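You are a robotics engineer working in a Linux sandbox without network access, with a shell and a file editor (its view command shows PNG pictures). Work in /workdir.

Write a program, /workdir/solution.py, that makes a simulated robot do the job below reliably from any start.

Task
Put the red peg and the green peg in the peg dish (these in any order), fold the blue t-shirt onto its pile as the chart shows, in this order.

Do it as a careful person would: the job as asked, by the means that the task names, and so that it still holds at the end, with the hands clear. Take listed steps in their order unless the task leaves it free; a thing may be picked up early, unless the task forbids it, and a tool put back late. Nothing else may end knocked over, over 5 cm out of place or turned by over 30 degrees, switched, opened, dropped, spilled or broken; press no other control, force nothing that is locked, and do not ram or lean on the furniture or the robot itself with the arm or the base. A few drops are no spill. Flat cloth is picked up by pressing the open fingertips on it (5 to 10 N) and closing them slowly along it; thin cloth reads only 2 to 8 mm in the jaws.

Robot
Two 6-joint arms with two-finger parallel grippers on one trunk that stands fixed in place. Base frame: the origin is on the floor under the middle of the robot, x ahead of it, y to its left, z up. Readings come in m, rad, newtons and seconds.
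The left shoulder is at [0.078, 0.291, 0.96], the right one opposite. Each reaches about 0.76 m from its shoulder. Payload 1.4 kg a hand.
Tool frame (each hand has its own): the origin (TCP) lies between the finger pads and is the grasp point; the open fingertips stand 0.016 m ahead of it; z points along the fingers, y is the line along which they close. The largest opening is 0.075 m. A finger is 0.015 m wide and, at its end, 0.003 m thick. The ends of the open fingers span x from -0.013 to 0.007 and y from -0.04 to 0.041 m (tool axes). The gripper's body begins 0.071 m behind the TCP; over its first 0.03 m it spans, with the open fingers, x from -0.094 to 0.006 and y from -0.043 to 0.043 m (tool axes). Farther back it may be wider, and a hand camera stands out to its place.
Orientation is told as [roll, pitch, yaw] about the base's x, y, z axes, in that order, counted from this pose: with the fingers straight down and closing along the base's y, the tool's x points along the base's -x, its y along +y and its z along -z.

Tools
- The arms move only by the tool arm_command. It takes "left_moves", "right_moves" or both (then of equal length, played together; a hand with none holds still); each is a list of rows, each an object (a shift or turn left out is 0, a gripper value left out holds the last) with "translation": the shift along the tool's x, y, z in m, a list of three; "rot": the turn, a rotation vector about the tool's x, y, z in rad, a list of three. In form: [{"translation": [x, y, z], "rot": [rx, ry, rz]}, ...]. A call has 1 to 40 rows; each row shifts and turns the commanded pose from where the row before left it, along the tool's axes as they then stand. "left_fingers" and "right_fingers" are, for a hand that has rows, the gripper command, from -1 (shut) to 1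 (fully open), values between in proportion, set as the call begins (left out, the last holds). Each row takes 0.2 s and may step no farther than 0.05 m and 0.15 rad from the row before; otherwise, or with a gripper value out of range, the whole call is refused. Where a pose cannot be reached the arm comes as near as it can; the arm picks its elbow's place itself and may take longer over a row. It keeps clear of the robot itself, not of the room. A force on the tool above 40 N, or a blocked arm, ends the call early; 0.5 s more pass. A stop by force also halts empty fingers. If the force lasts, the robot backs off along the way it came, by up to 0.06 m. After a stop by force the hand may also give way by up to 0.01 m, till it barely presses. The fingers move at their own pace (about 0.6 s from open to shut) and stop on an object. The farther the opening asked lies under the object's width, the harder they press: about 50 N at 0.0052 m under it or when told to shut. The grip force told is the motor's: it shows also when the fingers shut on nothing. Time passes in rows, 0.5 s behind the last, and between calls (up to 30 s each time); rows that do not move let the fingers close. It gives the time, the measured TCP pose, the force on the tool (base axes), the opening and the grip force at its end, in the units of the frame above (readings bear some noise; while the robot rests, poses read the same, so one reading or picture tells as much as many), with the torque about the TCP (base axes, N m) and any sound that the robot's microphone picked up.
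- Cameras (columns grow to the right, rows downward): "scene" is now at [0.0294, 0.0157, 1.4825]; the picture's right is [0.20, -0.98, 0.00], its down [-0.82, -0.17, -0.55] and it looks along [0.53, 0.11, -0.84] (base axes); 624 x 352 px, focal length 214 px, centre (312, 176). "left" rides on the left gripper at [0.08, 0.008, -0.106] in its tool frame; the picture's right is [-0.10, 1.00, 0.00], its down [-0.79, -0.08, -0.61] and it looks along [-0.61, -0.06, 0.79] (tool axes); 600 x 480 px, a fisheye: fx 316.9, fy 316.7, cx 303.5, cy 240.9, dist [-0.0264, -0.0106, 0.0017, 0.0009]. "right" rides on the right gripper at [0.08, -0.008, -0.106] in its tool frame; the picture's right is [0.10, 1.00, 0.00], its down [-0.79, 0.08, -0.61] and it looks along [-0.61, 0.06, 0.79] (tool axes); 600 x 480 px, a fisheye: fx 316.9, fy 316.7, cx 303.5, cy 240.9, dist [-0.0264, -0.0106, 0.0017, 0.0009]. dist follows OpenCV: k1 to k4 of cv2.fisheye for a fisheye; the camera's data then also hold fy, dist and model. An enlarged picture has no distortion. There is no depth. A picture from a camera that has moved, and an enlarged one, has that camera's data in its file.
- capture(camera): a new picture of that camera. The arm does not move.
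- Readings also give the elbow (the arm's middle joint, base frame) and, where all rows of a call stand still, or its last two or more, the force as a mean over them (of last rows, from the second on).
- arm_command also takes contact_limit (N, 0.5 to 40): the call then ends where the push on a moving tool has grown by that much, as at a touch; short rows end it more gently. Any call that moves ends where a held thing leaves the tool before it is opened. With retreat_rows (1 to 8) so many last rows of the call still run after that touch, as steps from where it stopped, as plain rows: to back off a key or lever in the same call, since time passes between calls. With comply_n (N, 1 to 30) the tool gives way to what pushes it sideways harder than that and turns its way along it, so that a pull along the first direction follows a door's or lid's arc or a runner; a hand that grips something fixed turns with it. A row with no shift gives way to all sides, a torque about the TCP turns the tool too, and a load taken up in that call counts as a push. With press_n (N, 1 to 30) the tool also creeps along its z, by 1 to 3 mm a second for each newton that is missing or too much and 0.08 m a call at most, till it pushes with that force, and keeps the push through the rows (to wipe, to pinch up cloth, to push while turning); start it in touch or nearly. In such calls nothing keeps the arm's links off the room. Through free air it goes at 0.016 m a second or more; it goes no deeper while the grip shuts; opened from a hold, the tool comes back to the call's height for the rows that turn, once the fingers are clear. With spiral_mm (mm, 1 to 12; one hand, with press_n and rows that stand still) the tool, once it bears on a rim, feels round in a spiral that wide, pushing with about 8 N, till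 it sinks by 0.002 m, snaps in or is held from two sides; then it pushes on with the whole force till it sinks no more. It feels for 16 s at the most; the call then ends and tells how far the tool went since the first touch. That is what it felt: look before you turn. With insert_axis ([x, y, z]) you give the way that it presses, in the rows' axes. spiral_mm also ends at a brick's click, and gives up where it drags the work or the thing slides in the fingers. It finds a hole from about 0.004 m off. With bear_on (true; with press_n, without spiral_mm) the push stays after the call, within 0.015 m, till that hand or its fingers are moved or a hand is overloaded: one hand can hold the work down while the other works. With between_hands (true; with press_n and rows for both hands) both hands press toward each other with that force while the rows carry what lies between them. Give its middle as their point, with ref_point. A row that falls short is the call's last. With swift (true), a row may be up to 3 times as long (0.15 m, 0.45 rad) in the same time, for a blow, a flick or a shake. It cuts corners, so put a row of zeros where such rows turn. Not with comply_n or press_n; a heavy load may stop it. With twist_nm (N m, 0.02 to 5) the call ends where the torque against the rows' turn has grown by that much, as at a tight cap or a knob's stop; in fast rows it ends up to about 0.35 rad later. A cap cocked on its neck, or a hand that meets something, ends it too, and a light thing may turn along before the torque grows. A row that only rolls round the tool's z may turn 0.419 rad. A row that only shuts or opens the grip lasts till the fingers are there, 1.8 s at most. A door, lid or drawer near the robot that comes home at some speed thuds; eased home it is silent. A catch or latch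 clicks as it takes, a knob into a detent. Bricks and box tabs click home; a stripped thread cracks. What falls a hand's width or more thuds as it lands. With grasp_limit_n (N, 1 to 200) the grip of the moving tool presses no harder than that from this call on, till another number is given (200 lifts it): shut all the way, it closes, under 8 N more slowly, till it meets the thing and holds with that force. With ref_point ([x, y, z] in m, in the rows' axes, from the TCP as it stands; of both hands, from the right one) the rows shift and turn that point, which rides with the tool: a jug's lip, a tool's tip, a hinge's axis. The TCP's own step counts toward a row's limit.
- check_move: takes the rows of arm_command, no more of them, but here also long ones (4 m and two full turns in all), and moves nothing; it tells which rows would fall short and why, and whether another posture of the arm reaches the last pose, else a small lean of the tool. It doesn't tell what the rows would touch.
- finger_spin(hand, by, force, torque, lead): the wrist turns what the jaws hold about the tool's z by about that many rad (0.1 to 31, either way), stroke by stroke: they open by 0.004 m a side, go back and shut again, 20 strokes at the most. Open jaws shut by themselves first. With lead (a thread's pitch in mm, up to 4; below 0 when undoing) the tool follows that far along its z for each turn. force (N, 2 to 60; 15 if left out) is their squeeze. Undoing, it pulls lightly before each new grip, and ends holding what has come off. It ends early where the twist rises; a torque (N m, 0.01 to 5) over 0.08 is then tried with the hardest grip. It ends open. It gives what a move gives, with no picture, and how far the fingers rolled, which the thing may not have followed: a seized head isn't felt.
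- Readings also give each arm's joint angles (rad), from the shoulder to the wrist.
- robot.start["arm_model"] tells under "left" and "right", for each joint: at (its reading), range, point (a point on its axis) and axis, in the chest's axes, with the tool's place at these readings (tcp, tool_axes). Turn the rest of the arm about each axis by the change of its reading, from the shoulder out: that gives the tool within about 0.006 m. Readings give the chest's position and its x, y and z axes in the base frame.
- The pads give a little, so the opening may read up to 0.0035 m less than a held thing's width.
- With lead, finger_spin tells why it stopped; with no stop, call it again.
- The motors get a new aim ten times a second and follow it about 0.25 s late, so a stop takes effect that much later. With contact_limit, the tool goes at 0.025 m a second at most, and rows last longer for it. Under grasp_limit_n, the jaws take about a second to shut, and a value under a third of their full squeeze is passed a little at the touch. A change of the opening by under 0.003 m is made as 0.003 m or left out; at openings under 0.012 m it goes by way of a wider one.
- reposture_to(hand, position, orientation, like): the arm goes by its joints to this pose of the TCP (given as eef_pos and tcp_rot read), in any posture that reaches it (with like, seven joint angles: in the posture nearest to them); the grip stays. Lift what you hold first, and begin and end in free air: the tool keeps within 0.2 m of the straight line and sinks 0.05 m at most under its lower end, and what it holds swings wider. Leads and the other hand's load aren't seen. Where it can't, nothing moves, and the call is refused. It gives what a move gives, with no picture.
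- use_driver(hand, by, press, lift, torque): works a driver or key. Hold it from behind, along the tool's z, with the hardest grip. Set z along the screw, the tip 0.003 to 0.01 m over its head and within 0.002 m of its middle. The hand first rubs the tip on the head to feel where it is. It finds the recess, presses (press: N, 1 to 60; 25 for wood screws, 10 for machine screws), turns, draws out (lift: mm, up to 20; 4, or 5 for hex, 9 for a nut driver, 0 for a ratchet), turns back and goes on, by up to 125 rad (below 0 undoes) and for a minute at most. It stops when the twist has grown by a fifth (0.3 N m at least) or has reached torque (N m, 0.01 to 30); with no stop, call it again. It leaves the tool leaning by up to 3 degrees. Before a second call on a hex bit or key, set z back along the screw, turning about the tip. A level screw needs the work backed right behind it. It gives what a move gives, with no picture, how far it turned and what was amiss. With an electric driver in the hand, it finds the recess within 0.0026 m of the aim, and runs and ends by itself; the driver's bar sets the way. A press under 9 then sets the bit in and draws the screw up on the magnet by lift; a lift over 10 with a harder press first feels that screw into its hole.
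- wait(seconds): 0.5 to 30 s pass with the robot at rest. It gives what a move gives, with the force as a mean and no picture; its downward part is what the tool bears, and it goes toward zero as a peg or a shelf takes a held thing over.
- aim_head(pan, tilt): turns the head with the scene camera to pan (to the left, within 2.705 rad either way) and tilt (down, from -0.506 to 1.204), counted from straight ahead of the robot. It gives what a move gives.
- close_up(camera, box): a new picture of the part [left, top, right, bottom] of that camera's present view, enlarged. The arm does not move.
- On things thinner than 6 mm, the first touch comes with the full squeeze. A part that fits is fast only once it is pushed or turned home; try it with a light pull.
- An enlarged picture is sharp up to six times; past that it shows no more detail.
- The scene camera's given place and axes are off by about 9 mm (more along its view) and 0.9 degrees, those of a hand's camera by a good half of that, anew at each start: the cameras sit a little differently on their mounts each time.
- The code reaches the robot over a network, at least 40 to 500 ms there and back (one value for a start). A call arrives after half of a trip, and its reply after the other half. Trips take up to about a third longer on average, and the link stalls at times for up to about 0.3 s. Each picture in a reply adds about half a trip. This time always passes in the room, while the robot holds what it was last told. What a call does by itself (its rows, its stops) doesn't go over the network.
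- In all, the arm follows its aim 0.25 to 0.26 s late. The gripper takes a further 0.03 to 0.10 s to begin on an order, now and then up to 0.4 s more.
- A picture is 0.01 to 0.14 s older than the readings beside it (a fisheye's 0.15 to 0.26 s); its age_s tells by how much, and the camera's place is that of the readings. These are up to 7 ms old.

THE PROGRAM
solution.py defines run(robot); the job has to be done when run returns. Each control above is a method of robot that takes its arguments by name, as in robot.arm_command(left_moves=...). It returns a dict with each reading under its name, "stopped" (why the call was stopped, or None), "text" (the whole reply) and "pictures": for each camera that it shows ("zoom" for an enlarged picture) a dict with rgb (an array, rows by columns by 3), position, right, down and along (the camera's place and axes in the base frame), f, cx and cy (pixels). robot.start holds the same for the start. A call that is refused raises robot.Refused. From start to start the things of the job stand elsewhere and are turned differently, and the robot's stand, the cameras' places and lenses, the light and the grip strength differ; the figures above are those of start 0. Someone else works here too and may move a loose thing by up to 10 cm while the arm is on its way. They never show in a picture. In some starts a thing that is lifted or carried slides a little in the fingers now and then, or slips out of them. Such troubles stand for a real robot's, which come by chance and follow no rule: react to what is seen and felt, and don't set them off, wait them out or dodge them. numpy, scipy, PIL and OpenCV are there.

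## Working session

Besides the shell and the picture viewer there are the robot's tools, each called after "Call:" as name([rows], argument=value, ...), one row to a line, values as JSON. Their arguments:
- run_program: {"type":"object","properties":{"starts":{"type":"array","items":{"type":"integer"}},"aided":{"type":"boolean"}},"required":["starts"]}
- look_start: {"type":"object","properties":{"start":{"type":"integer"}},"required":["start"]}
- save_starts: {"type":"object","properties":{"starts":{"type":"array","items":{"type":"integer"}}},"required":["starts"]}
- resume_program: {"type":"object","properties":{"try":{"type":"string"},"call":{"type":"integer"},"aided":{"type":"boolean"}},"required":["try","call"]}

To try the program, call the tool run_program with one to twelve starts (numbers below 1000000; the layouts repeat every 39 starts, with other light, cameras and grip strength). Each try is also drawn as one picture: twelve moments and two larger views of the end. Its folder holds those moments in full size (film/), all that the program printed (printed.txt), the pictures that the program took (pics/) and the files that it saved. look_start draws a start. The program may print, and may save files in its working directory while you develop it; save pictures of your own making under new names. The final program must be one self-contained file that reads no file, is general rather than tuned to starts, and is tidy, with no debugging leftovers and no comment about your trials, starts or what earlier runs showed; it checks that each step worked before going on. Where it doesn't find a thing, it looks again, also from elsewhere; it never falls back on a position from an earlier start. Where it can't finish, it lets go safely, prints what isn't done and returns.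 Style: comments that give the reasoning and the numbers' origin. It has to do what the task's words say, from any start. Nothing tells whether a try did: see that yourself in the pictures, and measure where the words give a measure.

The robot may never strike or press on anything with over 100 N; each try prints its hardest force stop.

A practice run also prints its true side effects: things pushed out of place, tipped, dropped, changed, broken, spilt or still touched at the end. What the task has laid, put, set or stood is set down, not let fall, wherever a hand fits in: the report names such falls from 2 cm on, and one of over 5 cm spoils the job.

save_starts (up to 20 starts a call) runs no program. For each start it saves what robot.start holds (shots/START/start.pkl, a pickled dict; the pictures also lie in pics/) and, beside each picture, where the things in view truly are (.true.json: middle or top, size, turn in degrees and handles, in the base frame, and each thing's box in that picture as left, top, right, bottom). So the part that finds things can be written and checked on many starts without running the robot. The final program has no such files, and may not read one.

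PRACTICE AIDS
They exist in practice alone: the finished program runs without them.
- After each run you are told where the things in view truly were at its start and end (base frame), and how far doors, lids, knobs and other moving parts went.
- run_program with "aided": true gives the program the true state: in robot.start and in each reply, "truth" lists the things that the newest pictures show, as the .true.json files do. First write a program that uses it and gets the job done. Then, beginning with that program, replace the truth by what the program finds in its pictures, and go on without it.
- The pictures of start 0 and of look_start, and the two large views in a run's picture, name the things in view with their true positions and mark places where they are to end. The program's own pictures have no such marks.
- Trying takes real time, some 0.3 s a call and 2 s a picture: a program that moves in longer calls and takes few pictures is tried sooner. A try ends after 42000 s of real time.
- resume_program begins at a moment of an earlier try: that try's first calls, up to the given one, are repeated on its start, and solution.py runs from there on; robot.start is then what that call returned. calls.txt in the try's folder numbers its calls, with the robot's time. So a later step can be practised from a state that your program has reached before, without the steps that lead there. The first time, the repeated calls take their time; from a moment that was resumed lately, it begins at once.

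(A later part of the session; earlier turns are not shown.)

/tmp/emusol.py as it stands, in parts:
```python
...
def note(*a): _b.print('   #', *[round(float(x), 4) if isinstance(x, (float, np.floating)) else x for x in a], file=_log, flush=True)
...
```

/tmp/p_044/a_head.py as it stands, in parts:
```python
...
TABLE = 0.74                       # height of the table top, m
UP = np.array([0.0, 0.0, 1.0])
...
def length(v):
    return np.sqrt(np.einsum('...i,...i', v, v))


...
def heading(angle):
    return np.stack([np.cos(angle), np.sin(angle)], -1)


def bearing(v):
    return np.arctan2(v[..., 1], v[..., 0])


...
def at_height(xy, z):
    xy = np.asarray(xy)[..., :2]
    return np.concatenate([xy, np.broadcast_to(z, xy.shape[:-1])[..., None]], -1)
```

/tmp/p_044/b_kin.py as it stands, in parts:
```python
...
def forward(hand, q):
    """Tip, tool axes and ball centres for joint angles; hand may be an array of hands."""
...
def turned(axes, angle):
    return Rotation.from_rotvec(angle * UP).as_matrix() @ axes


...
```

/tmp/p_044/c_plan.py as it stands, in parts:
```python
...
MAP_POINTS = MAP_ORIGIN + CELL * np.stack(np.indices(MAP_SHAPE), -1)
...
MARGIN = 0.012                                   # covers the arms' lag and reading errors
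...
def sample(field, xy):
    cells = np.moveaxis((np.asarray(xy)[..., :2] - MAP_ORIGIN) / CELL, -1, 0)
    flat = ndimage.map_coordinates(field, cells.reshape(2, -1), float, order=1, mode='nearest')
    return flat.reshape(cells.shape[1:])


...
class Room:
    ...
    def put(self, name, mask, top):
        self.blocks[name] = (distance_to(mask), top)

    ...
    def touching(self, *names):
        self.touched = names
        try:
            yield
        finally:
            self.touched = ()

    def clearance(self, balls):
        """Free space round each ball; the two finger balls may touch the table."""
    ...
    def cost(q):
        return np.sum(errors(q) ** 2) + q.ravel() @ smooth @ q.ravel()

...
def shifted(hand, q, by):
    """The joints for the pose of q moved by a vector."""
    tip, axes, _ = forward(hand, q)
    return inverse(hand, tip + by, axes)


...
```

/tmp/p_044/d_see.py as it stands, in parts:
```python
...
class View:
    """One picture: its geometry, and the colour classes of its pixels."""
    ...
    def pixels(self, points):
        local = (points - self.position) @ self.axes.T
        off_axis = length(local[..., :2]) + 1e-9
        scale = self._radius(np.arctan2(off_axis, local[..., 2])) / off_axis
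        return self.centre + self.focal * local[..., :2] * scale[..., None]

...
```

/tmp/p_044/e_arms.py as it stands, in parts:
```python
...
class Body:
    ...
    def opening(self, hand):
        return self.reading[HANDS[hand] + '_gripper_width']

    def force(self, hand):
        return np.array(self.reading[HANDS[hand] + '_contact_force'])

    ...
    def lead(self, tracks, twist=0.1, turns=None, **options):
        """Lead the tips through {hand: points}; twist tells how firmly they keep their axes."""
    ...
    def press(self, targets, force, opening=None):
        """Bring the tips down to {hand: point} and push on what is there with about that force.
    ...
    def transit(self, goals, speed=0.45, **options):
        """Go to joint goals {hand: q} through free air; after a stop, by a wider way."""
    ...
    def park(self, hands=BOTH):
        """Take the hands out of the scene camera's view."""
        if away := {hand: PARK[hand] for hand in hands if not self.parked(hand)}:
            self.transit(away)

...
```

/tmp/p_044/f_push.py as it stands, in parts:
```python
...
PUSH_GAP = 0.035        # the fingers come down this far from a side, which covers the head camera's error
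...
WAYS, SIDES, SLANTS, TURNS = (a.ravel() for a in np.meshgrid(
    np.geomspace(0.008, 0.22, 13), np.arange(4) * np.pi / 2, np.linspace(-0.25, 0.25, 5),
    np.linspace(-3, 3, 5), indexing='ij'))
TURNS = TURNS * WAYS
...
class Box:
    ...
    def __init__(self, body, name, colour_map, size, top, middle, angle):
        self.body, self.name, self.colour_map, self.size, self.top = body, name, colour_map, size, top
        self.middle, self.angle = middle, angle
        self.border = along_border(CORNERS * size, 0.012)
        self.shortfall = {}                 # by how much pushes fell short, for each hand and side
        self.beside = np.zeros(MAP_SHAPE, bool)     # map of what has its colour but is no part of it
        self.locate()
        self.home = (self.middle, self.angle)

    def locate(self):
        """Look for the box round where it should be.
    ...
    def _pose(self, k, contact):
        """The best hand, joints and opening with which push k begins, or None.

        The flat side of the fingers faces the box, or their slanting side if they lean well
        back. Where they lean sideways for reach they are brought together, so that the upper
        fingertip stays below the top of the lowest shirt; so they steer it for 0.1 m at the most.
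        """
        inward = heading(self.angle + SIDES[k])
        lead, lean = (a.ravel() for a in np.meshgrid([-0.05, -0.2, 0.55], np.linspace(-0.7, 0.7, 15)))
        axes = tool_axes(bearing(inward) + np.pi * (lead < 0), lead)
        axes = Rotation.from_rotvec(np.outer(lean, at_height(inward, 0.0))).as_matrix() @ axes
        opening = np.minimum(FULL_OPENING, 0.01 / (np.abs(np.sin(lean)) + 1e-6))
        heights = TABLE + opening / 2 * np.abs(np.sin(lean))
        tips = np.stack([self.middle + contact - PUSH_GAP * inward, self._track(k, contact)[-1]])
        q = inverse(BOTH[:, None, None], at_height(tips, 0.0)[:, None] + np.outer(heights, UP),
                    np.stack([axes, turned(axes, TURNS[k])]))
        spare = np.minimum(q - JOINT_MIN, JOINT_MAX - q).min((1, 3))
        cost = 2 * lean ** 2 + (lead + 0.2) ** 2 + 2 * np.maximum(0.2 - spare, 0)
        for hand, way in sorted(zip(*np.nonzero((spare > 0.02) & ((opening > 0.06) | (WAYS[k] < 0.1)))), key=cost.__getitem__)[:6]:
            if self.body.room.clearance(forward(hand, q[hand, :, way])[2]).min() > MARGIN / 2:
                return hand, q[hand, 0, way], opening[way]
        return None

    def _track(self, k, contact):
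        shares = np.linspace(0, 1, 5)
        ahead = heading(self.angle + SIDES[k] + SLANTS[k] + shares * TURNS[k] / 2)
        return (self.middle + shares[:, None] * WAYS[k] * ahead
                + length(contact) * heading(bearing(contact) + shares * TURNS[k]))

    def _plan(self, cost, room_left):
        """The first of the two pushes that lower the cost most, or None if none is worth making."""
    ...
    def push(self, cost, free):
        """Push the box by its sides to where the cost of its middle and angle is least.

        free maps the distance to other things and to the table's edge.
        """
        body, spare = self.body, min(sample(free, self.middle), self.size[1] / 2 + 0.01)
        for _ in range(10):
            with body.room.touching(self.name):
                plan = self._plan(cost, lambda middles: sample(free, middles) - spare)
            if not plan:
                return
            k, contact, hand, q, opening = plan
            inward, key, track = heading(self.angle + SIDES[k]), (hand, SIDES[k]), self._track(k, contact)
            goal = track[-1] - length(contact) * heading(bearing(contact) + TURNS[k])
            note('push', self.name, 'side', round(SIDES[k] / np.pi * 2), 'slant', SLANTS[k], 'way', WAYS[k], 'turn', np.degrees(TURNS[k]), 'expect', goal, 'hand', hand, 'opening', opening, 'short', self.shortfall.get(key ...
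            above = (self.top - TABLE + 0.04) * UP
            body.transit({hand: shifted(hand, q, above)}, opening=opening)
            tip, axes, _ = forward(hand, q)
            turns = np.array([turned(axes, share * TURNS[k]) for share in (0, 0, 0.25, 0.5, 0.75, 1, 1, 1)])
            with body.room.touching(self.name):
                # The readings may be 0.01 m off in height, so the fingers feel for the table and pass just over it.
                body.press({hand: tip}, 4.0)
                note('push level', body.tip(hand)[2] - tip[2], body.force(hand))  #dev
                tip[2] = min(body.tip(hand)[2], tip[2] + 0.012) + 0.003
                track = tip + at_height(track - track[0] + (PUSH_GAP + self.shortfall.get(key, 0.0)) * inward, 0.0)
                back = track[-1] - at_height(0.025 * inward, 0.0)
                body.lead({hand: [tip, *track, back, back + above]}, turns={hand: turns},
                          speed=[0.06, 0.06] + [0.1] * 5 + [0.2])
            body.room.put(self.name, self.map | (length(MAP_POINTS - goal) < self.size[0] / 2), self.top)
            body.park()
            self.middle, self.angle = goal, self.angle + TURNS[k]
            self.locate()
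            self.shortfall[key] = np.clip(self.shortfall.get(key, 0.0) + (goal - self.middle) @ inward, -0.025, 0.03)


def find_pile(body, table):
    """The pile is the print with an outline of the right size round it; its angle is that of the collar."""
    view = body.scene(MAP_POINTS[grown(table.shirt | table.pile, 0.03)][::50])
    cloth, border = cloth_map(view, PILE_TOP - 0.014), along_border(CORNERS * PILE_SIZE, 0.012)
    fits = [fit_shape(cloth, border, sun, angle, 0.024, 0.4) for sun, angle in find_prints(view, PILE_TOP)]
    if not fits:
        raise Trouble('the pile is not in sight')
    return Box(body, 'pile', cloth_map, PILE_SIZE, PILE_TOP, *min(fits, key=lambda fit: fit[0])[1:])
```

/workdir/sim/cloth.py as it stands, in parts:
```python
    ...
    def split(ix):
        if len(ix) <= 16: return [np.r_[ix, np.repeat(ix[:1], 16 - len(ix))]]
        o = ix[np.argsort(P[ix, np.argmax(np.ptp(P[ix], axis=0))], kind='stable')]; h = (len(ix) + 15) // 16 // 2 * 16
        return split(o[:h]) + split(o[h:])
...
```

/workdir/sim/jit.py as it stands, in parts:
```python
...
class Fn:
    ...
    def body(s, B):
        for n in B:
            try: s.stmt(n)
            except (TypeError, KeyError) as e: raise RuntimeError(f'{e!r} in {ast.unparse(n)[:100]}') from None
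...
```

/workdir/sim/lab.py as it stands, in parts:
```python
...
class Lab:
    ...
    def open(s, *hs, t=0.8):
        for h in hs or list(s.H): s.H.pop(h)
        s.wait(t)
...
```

```bash
cd /workdir; cat > /tmp/ends.py <<'EOF'
import glob,cv2,numpy as np,json,re,sys
sys.path.insert(0,'/workdir/tools'); import prog
G=globals(); prog.use(G,'h')
def load(f):
    j=json.load(open(f[:-4]+'.json')); j['rgb']=cv2.imread(f)[...,::-1]; return View(j)
def top(v,c,z=0.795,r=0.18,n=300):
    g=np.stack(np.meshgrid(np.linspace(r,-r,n),np.linspace(r,-r,n),indexing='ij'),-1)+c
    w=v.pixels(at_height(g,z)).astype(np.float32); return cv2.remap(np.ascontiguousarray(v.rgb[...,::-1]),w,None,cv2.INTER_LINEAR)
out=[]
for d in sys.argv[2:]:
    L=open(d+'/log.txt').read().split('\n'); ii=[k for k,l in enumerate(L) if '# on pile' in l]
    if not ii: continue
    i=ii[-1]; c=np.array([float(x) for x in re.findall(r'-?\d+\.\d*',L[i])[:2]])
    z=sorted(glob.glob(d+'/pics/*zoom*.png')); after=sum('close_up' in l for l in L[i:])
    k=len(z)-1-after; last=[l for l in L[i:] if '# pile [' in l]; c2=np.array([float(x) for x in re.findall(r'-?\d+\.\d*',last[-1])[:2]]) if last else c
    dish=0
    for l in L[::-1]:
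        if '# pile [' in l or '# on pile' in l: break
        dish+='close_up' in l
    a=top(load(z[k]),c); b=top(load(z[len(z)-1-dish]),c2); cv2.putText(a,d.split('start')[1],(4,16),0,0.55,(0,0,255),2); out.append(np.hstack([a,b]))
while len(out)%2: out.append(0*out[0])
cv2.imwrite(sys.argv[1],np.vstack([np.hstack(out[k:k+2]) for k in range(0,len(out),2)]))
EOF
cat keep/044_start16822/pics/227_zoom.json | head -c 600; python /tmp/ends.py view/a.png keep/044_*
```

```text
{"position": [0.0305, 0.0, 1.482], "right": [0.0011, -1.0, 0.0], "down": [-0.8418, -0.0009, -0.5398], "along": [0.5398, 0.0006, -0.8418], "f": 840.2, "cx": 119.8, "cy": 68.2, "age_s": 0.025}
```

View /workdir/view/a.png

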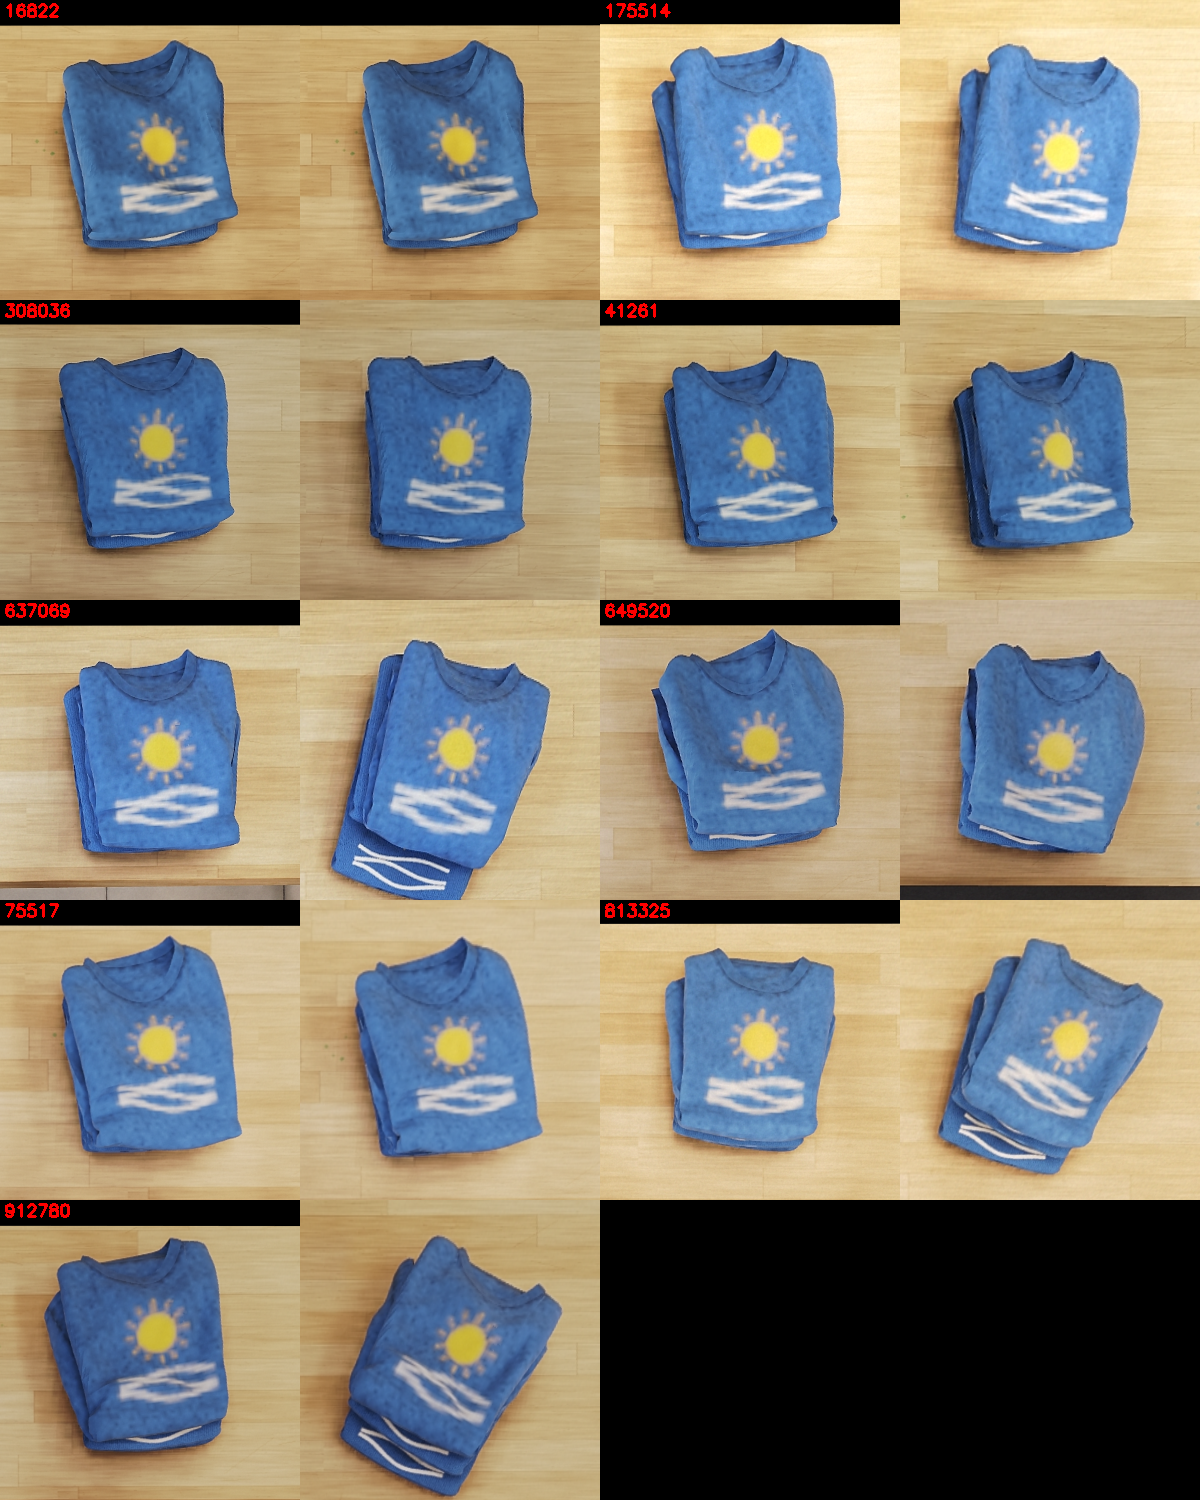

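```bash
cd /workdir; for s in 637069 813325 912780; do echo == $s; awk '/# push pile side 0/ {n++} n>=1 && n<=2' keep/044_start$s/log.txt | grep -vE "lag mm|fault 0.0$" | cut -c1-230 | head -46; done
```

```text
== 637069
   # push pile side 0 slant 0.25 way 0.0961 turn 0.0 expect [ 0.535 -0.392] hand 1 opening 0.0503 short None
   # transit fault 0.0024
158 t=322.8 cpu 0.7 real 6 arm_command right_moves=4 right_fingers=0.34 swift=True
      r p=[ 0.293 -0.359  0.868] F=[1.7, -1.3, 1.6] w=0.0506
   # lead fault 0.015
159 t=324.3 cpu 0.1 real 16 arm_command right_moves=7
      r p=[ 0.305 -0.36   0.817] F=[-0.3, -1.5, 1.6] w=0.0506
      !! right hand out of reach, approached as far as the arm can: row 2 (row 2: the arm would meet the robot's body; short by 0.019 m and 0.017 rad)
160 t=325.5 cpu 0.0 real 43 reposture_to hand=right position=[0.3053, -0.3598, 0.8173] orientation=[-0.244, -0.564, -0.213]
161 t=327.1 cpu 0.0 real 53 arm_command right_moves=3
      r p=[ 0.297 -0.358  0.812] F=[-1.3, -0.2, 1.2] w=0.0506
      !! right hand out of reach, approached as far as the arm can: row 3 (row 3: the arm would meet the robot's body; short by 0.009 m and 0.035 rad)
162 t=328.2 cpu 0.0 real 37 reposture_to hand=right position=[0.2969, -0.3582, 0.8125] orientation=[-0.237, -0.529, -0.215]
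163 t=329.6 cpu 0.0 real 42 arm_command right_moves=3
      r p=[ 0.295 -0.357  0.811] F=[-0.1, 0.6, -0.3] w=0.0506
      !! right hand out of reach, approached as far as the arm can: row 2 (row 2: the arm would meet the robot's body; short by 0.008 m and 0.035 rad)
164 t=330.8 cpu 0.0 real 6 reposture_to hand=right position=[0.2947, -0.3575, 0.8111] orientation=[-0.236, -0.519, -0.213]
   # push level 0.0527 [-0.2 -0.2  0.2]
   # lead fault 0.0095
165 t=332.1 cpu 0.1 real 4 arm_command right_moves=16
      r p=[ 0.295 -0.358  0.811] F=[-0.2, -0.3, 2.4] w=0.0506
      !! right hand out of reach, approached as far as the arm can: row 1 (row 1: the arm would meet the robot's body; short by 0.011 m and 0.0 rad)
166 t=333.2 cpu 0.0 real 3 reposture_to hand=right position=[0.2951, -0.358, 0.8109] orientation=[-0.237, -0.52, -0.213]
   # lead fault 0.0033
167 t=334.6 cpu 0.0 real 18 arm_command right_moves=11
      r p=[ 0.295 -0.358  0.809] F=[-2.1, 0.2, 1.7] w=0.0506
      !! right hand out of reach, approached as far as the arm can: row 1 (row 1: the arm would meet the robot's body; short by 0.023 m and 0.087 rad)
168 t=335.7 cpu 0.0 real 36 reposture_to hand=right position=[0.2948, -0.3581, 0.8088] orientation=[-0.237, -0.517, -0.215]
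   # lead fault 0.0073
169 t=337.0 cpu 0.1 real 41 arm_command right_moves=16
      r p=[ 0.295 -0.358  0.809] F=[0.9, -1.0, -0.3] w=0.0506
      !! right hand out of reach, approached as far as the arm can: row 1 (row 1: the arm would meet the robot's body; short by 0.012 m and 0.14 rad)
170 t=338.2 cpu 0.0 real 39 reposture_to hand=right position=[0.2951, -0.3578, 0.8088] orientation=[-0.237, -0.517, -0.215]
   # transit fault 0.0025
171 t=340.3 cpu 0.1 real 51 arm_command right_moves=5 swift=True
      r p=[ 0.162 -0.47   1.037] F=[-0.5, 2.8, -2.9] w=0.0506
172 t=None cpu 0.0 real 3 close_up camera=scene box=[347, 114, 503, 246]
   # pile [ 0.439 -0.384] -18.8598 misfit 0.0052
   # push pile side 0 slant 0.125 way 0.0961 turn 0.0 expect [ 0.533 -0.403] hand 1 opening 0.075 short 0.03
   # transit fault 0.0024
173 t=343.5 cpu 0.7 real 6 arm_command right_moves=4 right_fingers=1.0 swift=True
      r p=[ 0.294 -0.345  0.865] F=[2.2, -0.4, 1.0] w=0.0746
   # lead fault 0.0143
174 t=344.9 cpu 0.1 real 13 arm_command right_moves=7
      r p=[ 0.306 -0.346  0.817] F=[0.4, -1.2, 1.9] w=0.0746
      !! right hand out of reach, approached as far as the arm can: row 2 (row 2: the arm would meet the robot's body; short by 0.02 m and 0.0 rad)
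== 813325
   # push pile side 0 slant 0.0 way 0.0318 turn -5.4709 expect [ 0.458 -0.403] hand 1 opening 0.0338 short None
   # transit fault 0.0025
177 t=314.7 cpu 0.8 real 8 arm_command right_moves=4 right_fingers=-0.1 swift=True
      r p=[ 0.296 -0.324  0.86 ] F=[3.0, 0.6, 0.2] w=0.0336
   # lead fault 0.0138
178 t=315.9 cpu 0.1 real 3 arm_command right_moves=7
      r p=[ 0.303 -0.321  0.819] F=[-0.5, -0.6, 0.9] w=0.0336
      !! right hand out of reach, approached as far as the arm can: row 2 (row 2: the arm would meet the robot's body; short by 0.024 m and 0.017 rad)
179 t=316.9 cpu 0.0 real 2 reposture_to hand=right position=[0.3031, -0.3206, 0.8187] orientation=[-0.354, -0.546, -0.084]
180 t=318.2 cpu 0.0 real 3 arm_command right_moves=3
      r p=[ 0.299 -0.32   0.815] F=[0.5, 1.1, -0.1] w=0.0336
      !! right hand out of reach, approached as far as the arm can: row 3 (row 3: the arm would meet the robot's body; short by 0.007 m and 0.035 rad)
181 t=319.2 cpu 0.0 real 3 reposture_to hand=right position=[0.2991, -0.3201, 0.8153] orientation=[-0.346, -0.527, -0.087]
182 t=320.4 cpu 0.0 real 4 arm_command right_moves=3
      r p=[ 0.296 -0.32   0.814] F=[-0.7, 0.3, 1.0] w=0.0336
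      !! right hand out of reach, approached as far as the arm can: row 2 (row 2: the arm would meet the robot's body; short by 0.007 m and 0.035 rad)
183 t=321.3 cpu 0.0 real 2 reposture_to hand=right position=[0.2964, -0.3196, 0.8142] orientation=[-0.341, -0.515, -0.089]
   # push level 0.0562 [-0.6 -0.1 -0.8]
   # lead fault 0.0091
184 t=322.4 cpu 0.1 real 3 arm_command right_moves=13
      r p=[ 0.297 -0.32   0.814] F=[-0.2, 0.6, -0.7] w=0.0336
      !! right hand out of reach, approached as far as the arm can: row 1 (row 1: the arm would meet the robot's body; short by 0.01 m and 0.0 rad)
185 t=323.4 cpu 0.0 real 3 reposture_to hand=right position=[0.2967, -0.3195, 0.8143] orientation=[-0.34, -0.516, -0.089]
   # lead fault 0.003
186 t=324.3 cpu 0.0 real 3 arm_command right_moves=9
      r p=[ 0.295 -0.32   0.812] F=[-1.9, -0.8, 1.5] w=0.0336
      !! right hand out of reach, approached as far as the arm can: row 1 (row 1: the arm would meet the robot's body; short by 0.024 m and 0.087 rad)
187 t=325.3 cpu 0.0 real 3 reposture_to hand=right position=[0.2955, -0.3199, 0.8117] orientation=[-0.342, -0.506, -0.093]
   # lead fault 0.0028
188 t=326.4 cpu 0.1 real 3 arm_command right_moves=11
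      r p=[ 0.295 -0.32   0.811] F=[-1.1, -0.1, 0.3] w=0.0336
      !! right hand out of reach, approached as far as the arm can: row 1 (row 1: the arm would meet the robot's body; short by 0.012 m and 0.122 rad)
189 t=327.3 cpu 0.0 real 3 reposture_to hand=right position=[0.2949, -0.3198, 0.8109] orientation=[-0.342, -0.504, -0.094]
   # transit fault 0.0024
190 t=328.4 cpu 0.1 real 4 arm_command right_moves=7 swift=True
      r p=[ 0.295 -0.32   0.811] F=[0.8, -0.6, -0.4] w=0.0336
      !! right hand out of reach, approached as far as the arm can: row 1 (row 1: the arm would meet the robot's body; short by 0.027 m and 0.279 rad)
   # transit fault 0.001
191 t=331.3 cpu 0.1 real 9 arm_command right_moves=9 swift=True
      r p=[ 0.161 -0.473  1.04 ] F=[-0.7, 2.3, -2.6] w=0.0336
192 t=None cpu 0.0 real 3 close_up camera=scene box=[349, 130, 503, 267]
   # pile [ 0.428 -0.393] -13.7991 misfit 0.0073
   # push pile side 0 slant 0.0 way 0.0318 turn -5.4709 expect [ 0.458 -0.402] hand 1 opening 0.0338 short 0.03
   # transit fault 0.0025
193 t=333.9 cpu 0.7 real 6 arm_command right_moves=4 right_fingers=-0.1 swift=True
      r p=[ 0.288 -0.32   0.864] F=[1.9, 0.8, 0.5] w=0.0336
== 912780
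   # push pile side 0 slant 0.25 way 0.0961 turn -8.2566 expect [ 0.535 -0.233] hand 0 opening 0.0503 short None
   # transit fault 0.0026
153 t=263.5 cpu 0.6 real 9 arm_command left_moves=11 left_fingers=0.34 swift=True
      l p=[ 0.285 -0.176  0.859] F=[-1.0, 2.0, 0.9] w=0.0505
   # lead fault 0.0152
154 t=264.8 cpu 0.1 real 4 arm_command left_moves=8
      l p=[ 0.296 -0.185  0.822] F=[0.2, -3.9, 1.3] w=0.0505
      !! left hand out of reach, approached as far as the arm can: row 2 (row 2: the arm would meet the robot's body; short by 0.036 m and 0.017 rad)
155 t=265.7 cpu 0.0 real 3 reposture_to hand=left position=[0.2963, -0.1854, 0.8219] orientation=[-0.216, -0.546, -0.161]
156 t=267.0 cpu 0.0 real 4 arm_command left_moves=5
      l p=[ 0.294 -0.183  0.82 ] F=[0.0, 1.1, 0.6] w=0.0505
      !! left hand out of reach, approached as far as the arm can: row 3 (row 3: the arm would meet the robot's body; short by 0.008 m and 0.017 rad)
157 t=267.9 cpu 0.0 real 3 reposture_to hand=left position=[0.2937, -0.1828, 0.8199] orientation=[-0.203, -0.536, -0.171]
158 t=269.0 cpu 0.0 real 3 arm_command left_moves=4
      l p=[ 0.293 -0.181  0.818] F=[-0.2, 0.6, -0.4] w=0.0505
      !! left hand out of reach, approached as far as the arm can: row 2 (row 2: the arm would meet the robot's body; short by 0.009 m and 0.017 rad)
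159 t=269.9 cpu 0.0 real 2 reposture_to hand=left position=[0.2928, -0.181, 0.8182] orientation=[-0.195, -0.532, -0.175]
   # push level 0.0601 [ 0.2 -0.2 -0.8]
   # lead fault 0.0089
160 t=270.9 cpu 0.1 real 4 arm_command left_moves=17
      l p=[ 0.294 -0.181  0.818] F=[-1.6, 2.5, 1.1] w=0.0505
      !! left hand out of reach, approached as far as the arm can: row 1 (row 1: the arm would meet the robot's body; short by 0.006 m and 0.0 rad)
161 t=271.8 cpu 0.0 real 3 reposture_to hand=left position=[0.2939, -0.1815, 0.8184] orientation=[-0.199, -0.534, -0.171]
   # lead fault 0.0047
162 t=272.8 cpu 0.0 real 3 arm_command left_moves=11
      l p=[ 0.296 -0.183  0.817] F=[-1.8, 3.4, 1.5] w=0.0505
      !! left hand out of reach, approached as far as the arm can: row 1 (row 1: the arm would meet the robot's body; short by 0.019 m and 0.035 rad)
163 t=273.7 cpu 0.0 real 3 reposture_to hand=left position=[0.2962, -0.183, 0.8165] orientation=[-0.197, -0.543, -0.187]
   # lead fault 0.0016
164 t=277.2 cpu 0.1 real 99 arm_command left_moves=12
      l p=[ 0.406 -0.179  0.874] F=[4.7, -5.5, -0.1] w=0.0505
165 t=280.2 cpu 0.1 real 9 arm_command left_moves=11 swift=True
      l p=[0.162 0.474 1.043] F=[1.7, 2.3, 1.9] w=0.0505
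166 t=None cpu 0.0 real 2 close_up camera=scene box=[302, 119, 444, 240]
   # pile [ 0.511 -0.257] -27.6459 misfit 0.0102
   # push pile side 1 slant -0.125 way 0.0318 turn 0.0 expect [ 0.529 -0.231] hand 1 opening 0.075 short None
167 t=283.0 cpu 0.8 real 9 arm_command right_moves=5 right_fingers=1.0 swift=True
      r p=[ 0.441 -0.364  0.867] F=[-4.2, 1.0, -0.6] w=0.075
   # lead fault 0.0012
168 t=284.9 cpu 0.0 real 6 arm_command right_moves=6
      r p=[ 0.444 -0.366  0.761] F=[0.4, -1.1, 6.9] w=0.0745
   # push level 0.0021 [ 0.4 -1.1  6.9]
   # lead fault 0.001
169 t=288.0 cpu 0.0 real 73 arm_command right_moves=12
      r p=[ 0.467 -0.33   0.87 ] F=[5.7, -1.2, -1.4] w=0.075
170 t=289.8 cpu 0.1 real 5 arm_command right_moves=5 swift=True
```

```bash
cd /workdir; echo == 270005; grep -E "# (stage|lie|far fold|box|SLIP|pair|hover)" keep/044_start270005/log.txt | grep -B9 -A7 -m1 "# box" | cut -c1-220; echo == 511282; grep -E "# (stage|lie|far fold|box|SLIP|package|push|pile|drag)" keep/044_start511282/log.txt | cut -c1-220; echo == 850668;  grep -E "# (stage|lie|SLIP)" keep/044_start850668/log.txt | cut -c1-220; grep -h '!!' keep/044_*/log.txt | cut -c1-110 | sed -E 's/[0-9.]+/N/g' | sort | uniq -c | sort -rn | head
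```

```text
== 270005
   # pair gap 0.1567 cost 0.1309
   # hover 1 [ 0.407 -0.18 ] closing 178.1092 tilt 0.0
   # hover 0 [0.427 0.181] closing -1.8908 tilt 0.0
   # lie: misfit 0.004 0.0038 sideways area 0.1068 hem 1 turn -2.1199 straight 0.382 chord 0.4086 DOWN folds [0.077 0.085] neat True pleat 0.0124
   # lie: misfit 0.0039 0.0037 sideways area 0.1068 hem 1 turn -2.1199 straight 0.378 chord 0.4086 DOWN folds [0.077 0.085] neat True pleat 0.0123
   # pair gap 0.0858 cost 0.4463
   # hover 1 [ 0.469 -0.183] closing 177.8801 tilt 0.0
   # hover 0 [0.57 0.1 ] closing 32.2575 tilt 0.3
   # far fold: widths {1: np.float64(0.158), 0: np.float64(0.1597810964460539)} points {1: np.float64(0.20387896796957972), 0: np.float64(0.29307252418958457)}
   # box [0.346 0.007] 93.0367 size 0.1531 0.4277 fill 0.9986 widths [0.155 0.155 0.153 0.152 0.148]
   # SLIP the sides are not folded in neatly
   # box [0.346 0.007] 93.0367 size 0.1531 0.4277 fill 0.9985 widths [0.155 0.155 0.153 0.152 0.148]
   # SLIP the sides are not folded in neatly
   # box [0.346 0.007] 93.0367 size 0.1531 0.4276 fill 0.9985 widths [0.156 0.155 0.153 0.152 0.148]
   # SLIP the sides are not folded in neatly
   # pair gap 0.4534 cost 0.068
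   # hover 1 [ 0.422 -0.194] closing 39.4222 tilt 0.0
== 511282
   # pile [ 0.516 -0.23 ] -23.2696 misfit 0.0083
   # stage [0.4 0. ] -0.0 cost 0.0522
   # drag goal [ 0.516 -0.43 ] -23.2696 cost 0.193 -> 0.04
   # drag hand 1 cost 0.0131
   # drag short [ 0.003 -0.022 -0.004]
   # pile [ 0.509 -0.4  ] -23.2696 misfit 0.0088
   # drag goal [ 0.519 -0.43 ] -23.2696 cost 0.0569 -> 0.04
   # lie: misfit 0.0051 0.0058 sideways area 0.1245 hem 1 turn 7.9068 straight 0.192 chord 0.4035 UP folds [0.176 0.097] neat False pleat 0.021
   # lie: misfit 0.0043 0.0046 sideways area 0.1015 hem 1 turn -7.5057 straight 0.378 chord 0.3998 UP folds [0.078 0.071] neat False pleat 0.0114
   # lie: misfit 0.005 0.0041 sideways area 0.1018 hem 1 turn -3.4377 straight 0.306 chord 0.4036 DOWN folds [0.085 0.078] neat True pleat 0.0096
   # lie: misfit 0.005 0.004 sideways area 0.1018 hem 1 turn -3.2086 straight 0.306 chord 0.4044 DOWN folds [0.086 0.079] neat True pleat 0.0094
   # far fold: widths {1: np.float64(0.158), 0: np.float64(0.1561920036104638)} points {1: np.float64(0.20048775816368206), 0: np.float64(0.29162950243463764)}
   # box [ 0.411 -0.012] 89.0833 size 0.1677 0.4091 fill 0.9825 widths [0.169 0.161 0.159 0.165 0.162]
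   # package [0.413 0.093] 82.2078 size 0.1839 0.196 fill 0.986
   # SLIP the shirt does not hang open
   # push pile side 1 slant 0.25 way 0.1669 turn 0.0 expect [ 0.535 -0.235] hand 1 opening 0.075 short None
   # push level 0.0263 [-1.6  0.1  5.2]
   # pile [ 0.567 -0.225] -27.5668 misfit 0.0093
   # push pile side 3 slant -0.25 way 0.0729 turn 6.2641 expect [ 0.522 -0.282] hand 0 opening 0.0155 short None
   # push level 0.0028 [-5.1  4.4  8.8]
   # pile [ 0.558 -0.252] -28.4646 misfit 0.0078
== 850668
   # stage [0.47 0.  ] -0.0 cost 0.2159
   # lie: misfit 0.0088 0.0074 sideways area 0.1207 hem 1 turn 2.3491 straight 0.154 chord 0.3922 UP folds [0.105 0.162] neat False pleat 0.0529
   # lie: misfit 0.0048 0.0031 sideways area 0.1034 hem 1 turn -11.7456 straight 0.356 chord 0.4073 DOWN folds [0.058 0.095] neat False pleat 0.0206
   # lie: misfit 0.0057 0.0044 sideways area 0.108 hem 1 turn -7.5057 straight 0.404 chord 0.4038 UP folds [0.088 0.086] neat False pleat 0.0143
   # lie: misfit 0.009 0.0138 mess area 0.1041 hem 0 turn -10.8862 straight 0.328 chord 0.3442 DOWN folds [0.143 0.062] neat False pleat 0.0669
   # SLIP the cloth is not in the fingers
     21       !! right hand out of reach, approached as far as the arm can: row N (row N: the arm would meet the robot
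     15       !! stopped in row N (right hand): the force on the tool passed its limit at N N (the readings are from 
      6       !! left hand out of reach, approached as far as the arm can: row N (row N: the arm would meet the robot'
```

```bash
cd /workdir; cat > /tmp/ed6.py <<'EOF'
import sys; sys.path.insert(0,'/tmp'); from sub import sub
P='p/f_push.py'
sub(P,"""        for hand, way in sorted(zip(*np.nonzero((spare > 0.02) & ((opening > 0.06) | (WAYS[k] < 0.1)))), key=cost.__getitem__)[:6]:
            if self.body.room.clearance(forward(hand, q[hand, :, way])[2]).min() > MARGIN / 2:
                return hand, q[hand, 0, way], opening[way]
""","""        usable = (spare > 0.02) & ((opening > 0.06) | (WAYS[k] < 0.1))
        for hand, way in sorted(zip(*np.nonzero(usable)), key=cost.__getitem__)[:8]:
            # A camera that fits under the trunk's plate still has to get down past it.
            passed = shifted(hand, q[hand, :, way], np.arange(0, 0.1, 0.02)[:, None, None] * UP)
            if self.body.room.clearance(forward(hand, passed)[2]).min() > MARGIN / 2:
                return hand, q[hand, 0, way], opening[way]
""")
EOF
python /tmp/ed6.py; cat /tmp/dpush.py | head -50; grep -h "push level" keep/04[1-4]*/log.txt | awk '{print $4}' | sort -n | tr '\n' ' '
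```

```text
import sys; sys.path.insert(0,'/workdir/tools')
from dry import *
import dry
RealBox=DBox.__mro__[1]
def job(n):
    b,st=world(n); DBox.push=RealBox.push
    st.cloth=rect([0.39,0.11],0,np.array([0.215,0.19])); fetch_pile(st,st.cloth); st.pile.top=PILE_TOP+0.025
    out=[step(b,lambda:st.restore()), str([(a[1],a[3],round(a[7],2),'h',int(a[13]),round(a[15],3)) for a in LOG if a[0]=='push']), str((st.pile.middle-st.pile.home[0]).round(3))]
    b,st=world(n) if False else (b,st)
    fetch_pile(st,st.cloth); out.append('OFF '+step(b,lambda:take_off_pile(b,st)))
    DBox.push=lambda s,cost,free:s.drag(cost)
    return f'{n} '+' | '.join(out)
if __name__=='__main__':
    from multiprocessing import Pool
    for r in Pool(2).map(job,[int(a) for a in sys.argv[1:]]): print(r)
-0.0016 -0.0006 -0.0002 -0.0001 0.0003 0.0003 0.0004 0.0005 0.0005 0.0011 0.0011 0.0014 0.0015 0.002 0.0021 0.0022 0.0024 0.0025 0.0027 0.0028 0.0028 0.0045 0.0263 0.0263 0.0267 0.0267 0.0269 0.027 0.027 0.0278 0.0526 0.0527 0.0562 0.0567 0.0601 
```

```bash
cd /workdir; python - <<'EOF'
s=open('/workdir/p/f_push.py').read()
a=s.index("        body, spare = self.body, min(sample(free"); b=s.index("def find_pile")
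new='''        body, spare = self.body, min(sample(free, self.middle), self.size[1] / 2 + 0.01)
        for _ in range(10):
            with body.room.touching(self.name):
                plan = self._plan(cost, lambda middles: sample(free, middles) - spare)
            if not plan:
                return
            self._shove(*plan)

    def _shove(self, k, contact, hand, q, opening):
        """Make push k, and look where the box has got to."""
        body, inward, track = self.body, heading(self.angle + SIDES[k]), self._track(k, contact)
        goal = track[-1] - length(contact) * heading(bearing(contact) + TURNS[k])
        above, shortfall = (self.top - TABLE + 0.04) * UP, self.shortfall.get((hand, SIDES[k]), 0.0)
        note('push', self.name, 'side', round(SIDES[k] / np.pi * 2), 'slant', SLANTS[k], 'way', WAYS[k], 'turn', np.degrees(TURNS[k]), 'expect', goal, 'hand', hand, 'opening', opening, 'short', shortfall)  #dev
        body.transit({hand: shifted(hand, q, above)}, opening=opening)
        tip, axes, _ = forward(hand, q)
        turns = np.array([turned(axes, share * TURNS[k]) for share in (0, 0, 0.25, 0.5, 0.75, 1, 1, 1)])
        with body.room.touching(self.name):
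            # The readings may be 0.01 m off in height, so the fingers feel for the table and pass just over it.
            body.press({hand: tip}, 4.0)
            note('push level', body.tip(hand)[2] - tip[2], body.force(hand))  #dev
            if body.tip(hand)[2] > tip[2] + 0.012:
                # They stand on the box, and a push from there would only shift its upper part.
                body.lead({hand: [tip + above]})
                self.gap += 0.015
                return body.park()
            tip[2] = body.tip(hand)[2] + 0.003
            track = tip + at_height(track - track[0] + (self.gap + shortfall) * inward, 0.0)
            back = track[-1] - at_height(0.025 * inward, 0.0)
            body.lead({hand: [tip, *track, back, back + above]}, turns={hand: turns}, speed=[0.06] * 2 + [0.1] * 5 + [0.2])
        body.room.put(self.name, self.map | (length(MAP_POINTS - goal) < self.size[0] / 2), self.top)
        body.park()
        self.middle, self.angle, self.gap = goal, self.angle + TURNS[k], PUSH_GAP
        self.locate()
        self.shortfall[hand, SIDES[k]] = np.clip(shortfall + (goal - self.middle) @ inward, -0.025, 0.03)


'''
s=s[:a]+new+s[b:]
s=s.replace("contact - PUSH_GAP * inward","contact - self.gap * inward")
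s=s.replace("        self.shortfall = {}  ","        self.gap = PUSH_GAP\n        self.shortfall = {}  ")
open('/workdir/p/f_push.py','w').write(s)
EOF
sed -i "s/    fetch_pile(st,st.cloth); out.append('OFF.*//; s/str(\[(a\[1\],a\[3\],round(a\[7\],2),'h',int(a\[13\]),round(a\[15\],3))/str([(a[1][0],a[3],float(a[5]),float(round(a[7],2)),int(a[9]),'LR'[int(a[13])],float(round(a[15],3)))/" /tmp/dpush.py; time python /tmp/dpush.py 0 1 2 3 4 5 6 7 8 9 10 11 12 13 14 15 16 17 18 19 20 21 24 25 26 27 28 30 31 34 35 36 37 38 2>&1 | sed -E 's/gap +min [0-9]+ \[\]//; s/(\. )+/. /g' | cut -c1-330
```

```text
0 .  | [('p', 3, 0.25, 0.22, 0, 'R', 0.075), ('p', 3, 0.125, 0.06, 0, 'R', 0.075), ('d', 2, 0.0, 0.07, -12, 'L', 0.075)] | [-0.013  0.003]
1 .  | [('p', 3, 0.25, 0.1, 0, 'R', 0.075)] | [-0.024  0.001]
2 .  | [('p', 3, 0.25, 0.17, 0, 'R', 0.075)] | [-0.002  0.008]
3 .  | [('p', 3, 0.0, 0.22, 0, 'R', 0.075), ('p', 3, 0.125, 0.13, 0, 'R', 0.075), ('d', 2, 0.0, 0.22, -18, 'L', 0.075), ('d', 2, 0.0, 0.07, 12, 'L', 0.075)] | [-0.017  0.006]
4 .  | [('p', 3, 0.25, 0.17, 14, 'R', 0.075), ('p', 3, 0.25, 0.1, -16, 'R', 0.075), ('p', 1, -0.125, 0.02, -4, 'R', 0.075)] | [-0.017  0.   ]
5 .  | [('p', 3, 0.25, 0.17, 0, 'R', 0.075)] | [-0.018  0.015]
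6 .  | [('p', 3, 0.125, 0.17, 28, 'R', 0.075), ('p', 3, 0.25, 0.17, -14, 'R', 0.075), ('p', 0, 0.125, 0.03, 0, 'R', 0.075)] | [-0.002 -0.017]
7 .  | [('p', 3, 0.25, 0.22, 0, 'R', 0.075), ('p', 3, 0.0, 0.07, -6, 'R', 0.075)] | [-0.005 -0.011]
8 .  | [('p', 3, 0.0, 0.07, 0, 'R', 0.075)] | [-0.011  0.008]
9 .  | [('p', 3, 0.25, 0.22, 0, 'R', 0.075), ('p', 1, 0.0, 0.07, -12, 'R', 0.075)] | [-0.008  0.015]
10 .  | [('p', 3, 0.25, 0.17, 14, 'R', 0.075), ('p', 0, 0.0, 0.04, 0, 'R', 0.075)] | [-0.012 -0.012]
11   | [] | [ 0. -0.]
12   | [] | [0. 0.]
13 .  | [('p', 3, 0.25, 0.06, 0, 'R', 0.075), ('p', 1, -0.25, 0.03, 0, 'R', 0.075)] | [-0.016 -0.   ]
14 .  | [('p', 3, -0.125, 0.07, -12, 'R', 0.075)] | [ 0.027 -0.003]
15 .  | [('p', 3, 0.125, 0.22, 0, 'R', 0.075)] | [-0.013  0.007]
16 . the dish is not back in its place | [('p', 3, 0.0, 0.22, 0, 'R', 0.075), ('p', 3, 0.0, 0.13, 0, 'R', 0.075), ('d', 1, 0.0, 0.22, -18, 'L', 0.075)] | [0.009 0.01 ]
17 .  | [('p', 3, 0.25, 0.22, 18, 'R', 0.075), ('p', 3, 0.125, 0.13, -21, 'R', 0.075), ('p', 0, -0.125, 0.03, -2, 'R', 0.075), ('d', 2, 0.0, 0.13, 0, 'L', 0.075)] | [0.007 0.017]
18   | [] | [ 0. -0.]
19 .  | [('p', 3, 0.25, 0.17, 14, 'R', 0.075), ('p', 3, 0.25, 0.13, -21, 'R', 0.075)] | [-0.015 -0.006]
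20 .  | [('p', 3, 0.25, 0.22, 0, 'R', 0.075), ('p', 3, 0.125, 0.04, 0, 'R', 0.075), ('d', 2, 0.0, 0.03, -5, 'L', 0.075)] | [-0.015  0.   ]
21 . 10 .  | [('p', 1, -0.25, 0.07, 0, 'R', 0.075), ('p', 3, 0.25, 0.06, 0, 'R', 0.034)] | [-0.018 -0.004]
24 .  | [('p', 3, 0.25, 0.13, 0, 'R', 0.075), ('p', 0, 0.0, 0.02, -2, 'L', 0.026), ('p', 0, 0.0, 0.06, -9, 'R', 0.075)] | [-0.009 -0.01 ]
25 .  | [('p', 3, 0.25, 0.17, 0, 'R', 0.075)] | [-0.019  0.015]
26 .  | [('p', 3, 0.25, 0.13, 0, 'R', 0.075), ('p', 1, -0.25, 0.04, -3, 'R', 0.075)] | [-0.017  0.004]
27 .  | [('p', 3, 0.25, 0.22, -18, 'R', 0.075), ('p', 1, -0.25, 0.13, -10, 'R', 0.075)] | [-0.008  0.003]
28 .  | [('p', 3, 0.125, 0.17, 28, 'R', 0.075), ('p', 3, 0.125, 0.13, -10, 'R', 0.075), ('p', 0, 0.0, 0.07, -6, 'R', 0.075)] | [-0.01  -0.004]
30 .  | [('p', 3, 0.25, 0.22, 0, 'R', 0.075), ('p', 3, 0.25, 0.04, 0, 'R', 0.075), ('d', 2, 0.0, 0.06, 0, 'L', 0.075)] | [-0.016 -0.006]
31 .  | [('p', 3, 0.25, 0.22, -18, 'R', 0.075), ('p', 1, -0.25, 0.13, -10, 'R', 0.075)] | [-0.01   0.001]
34 .  | [('p', 0, 0.125, 0.07, 0, 'L', 0.075), ('p', 0, 0.0, 0.07, -12, 'L', 0.075)] | [0.013 0.004]
35 .  | [('p', 3, 0.125, 0.17, 28, 'R', 0.075), ('p', 3, 0.25, 0.07, 6, 'R', 0.075)] | [-0.018 -0.008]
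36 .  | [('p', 3, 0.0, 0.22, 0, 'R', 0.075), ('p', 3, 0.0, 0.13, -10, 'R', 0.075), ('d', 2, 0.0, 0.13, 0, 'L', 0.075)] | [-0.015  0.005]
37 .  | [('p', 3, 0.125, 0.22, 0, 'R', 0.075), ('p', 3, 0.125, 0.02, 0, 'R', 0.075)] | [-0.016  0.006]
38 .  | [('p', 3, 0.0, 0.22, 0, 'R', 0.075), ('p', 3, 0.125, 0.02, 0, 'R', 0.075), ('d', 2, 0.0, 0.06, 0, 'L', 0.075)] | [-0.014  0.009]
real	0m57.910s
user	1m11.523s
sys	0m2.766s
```

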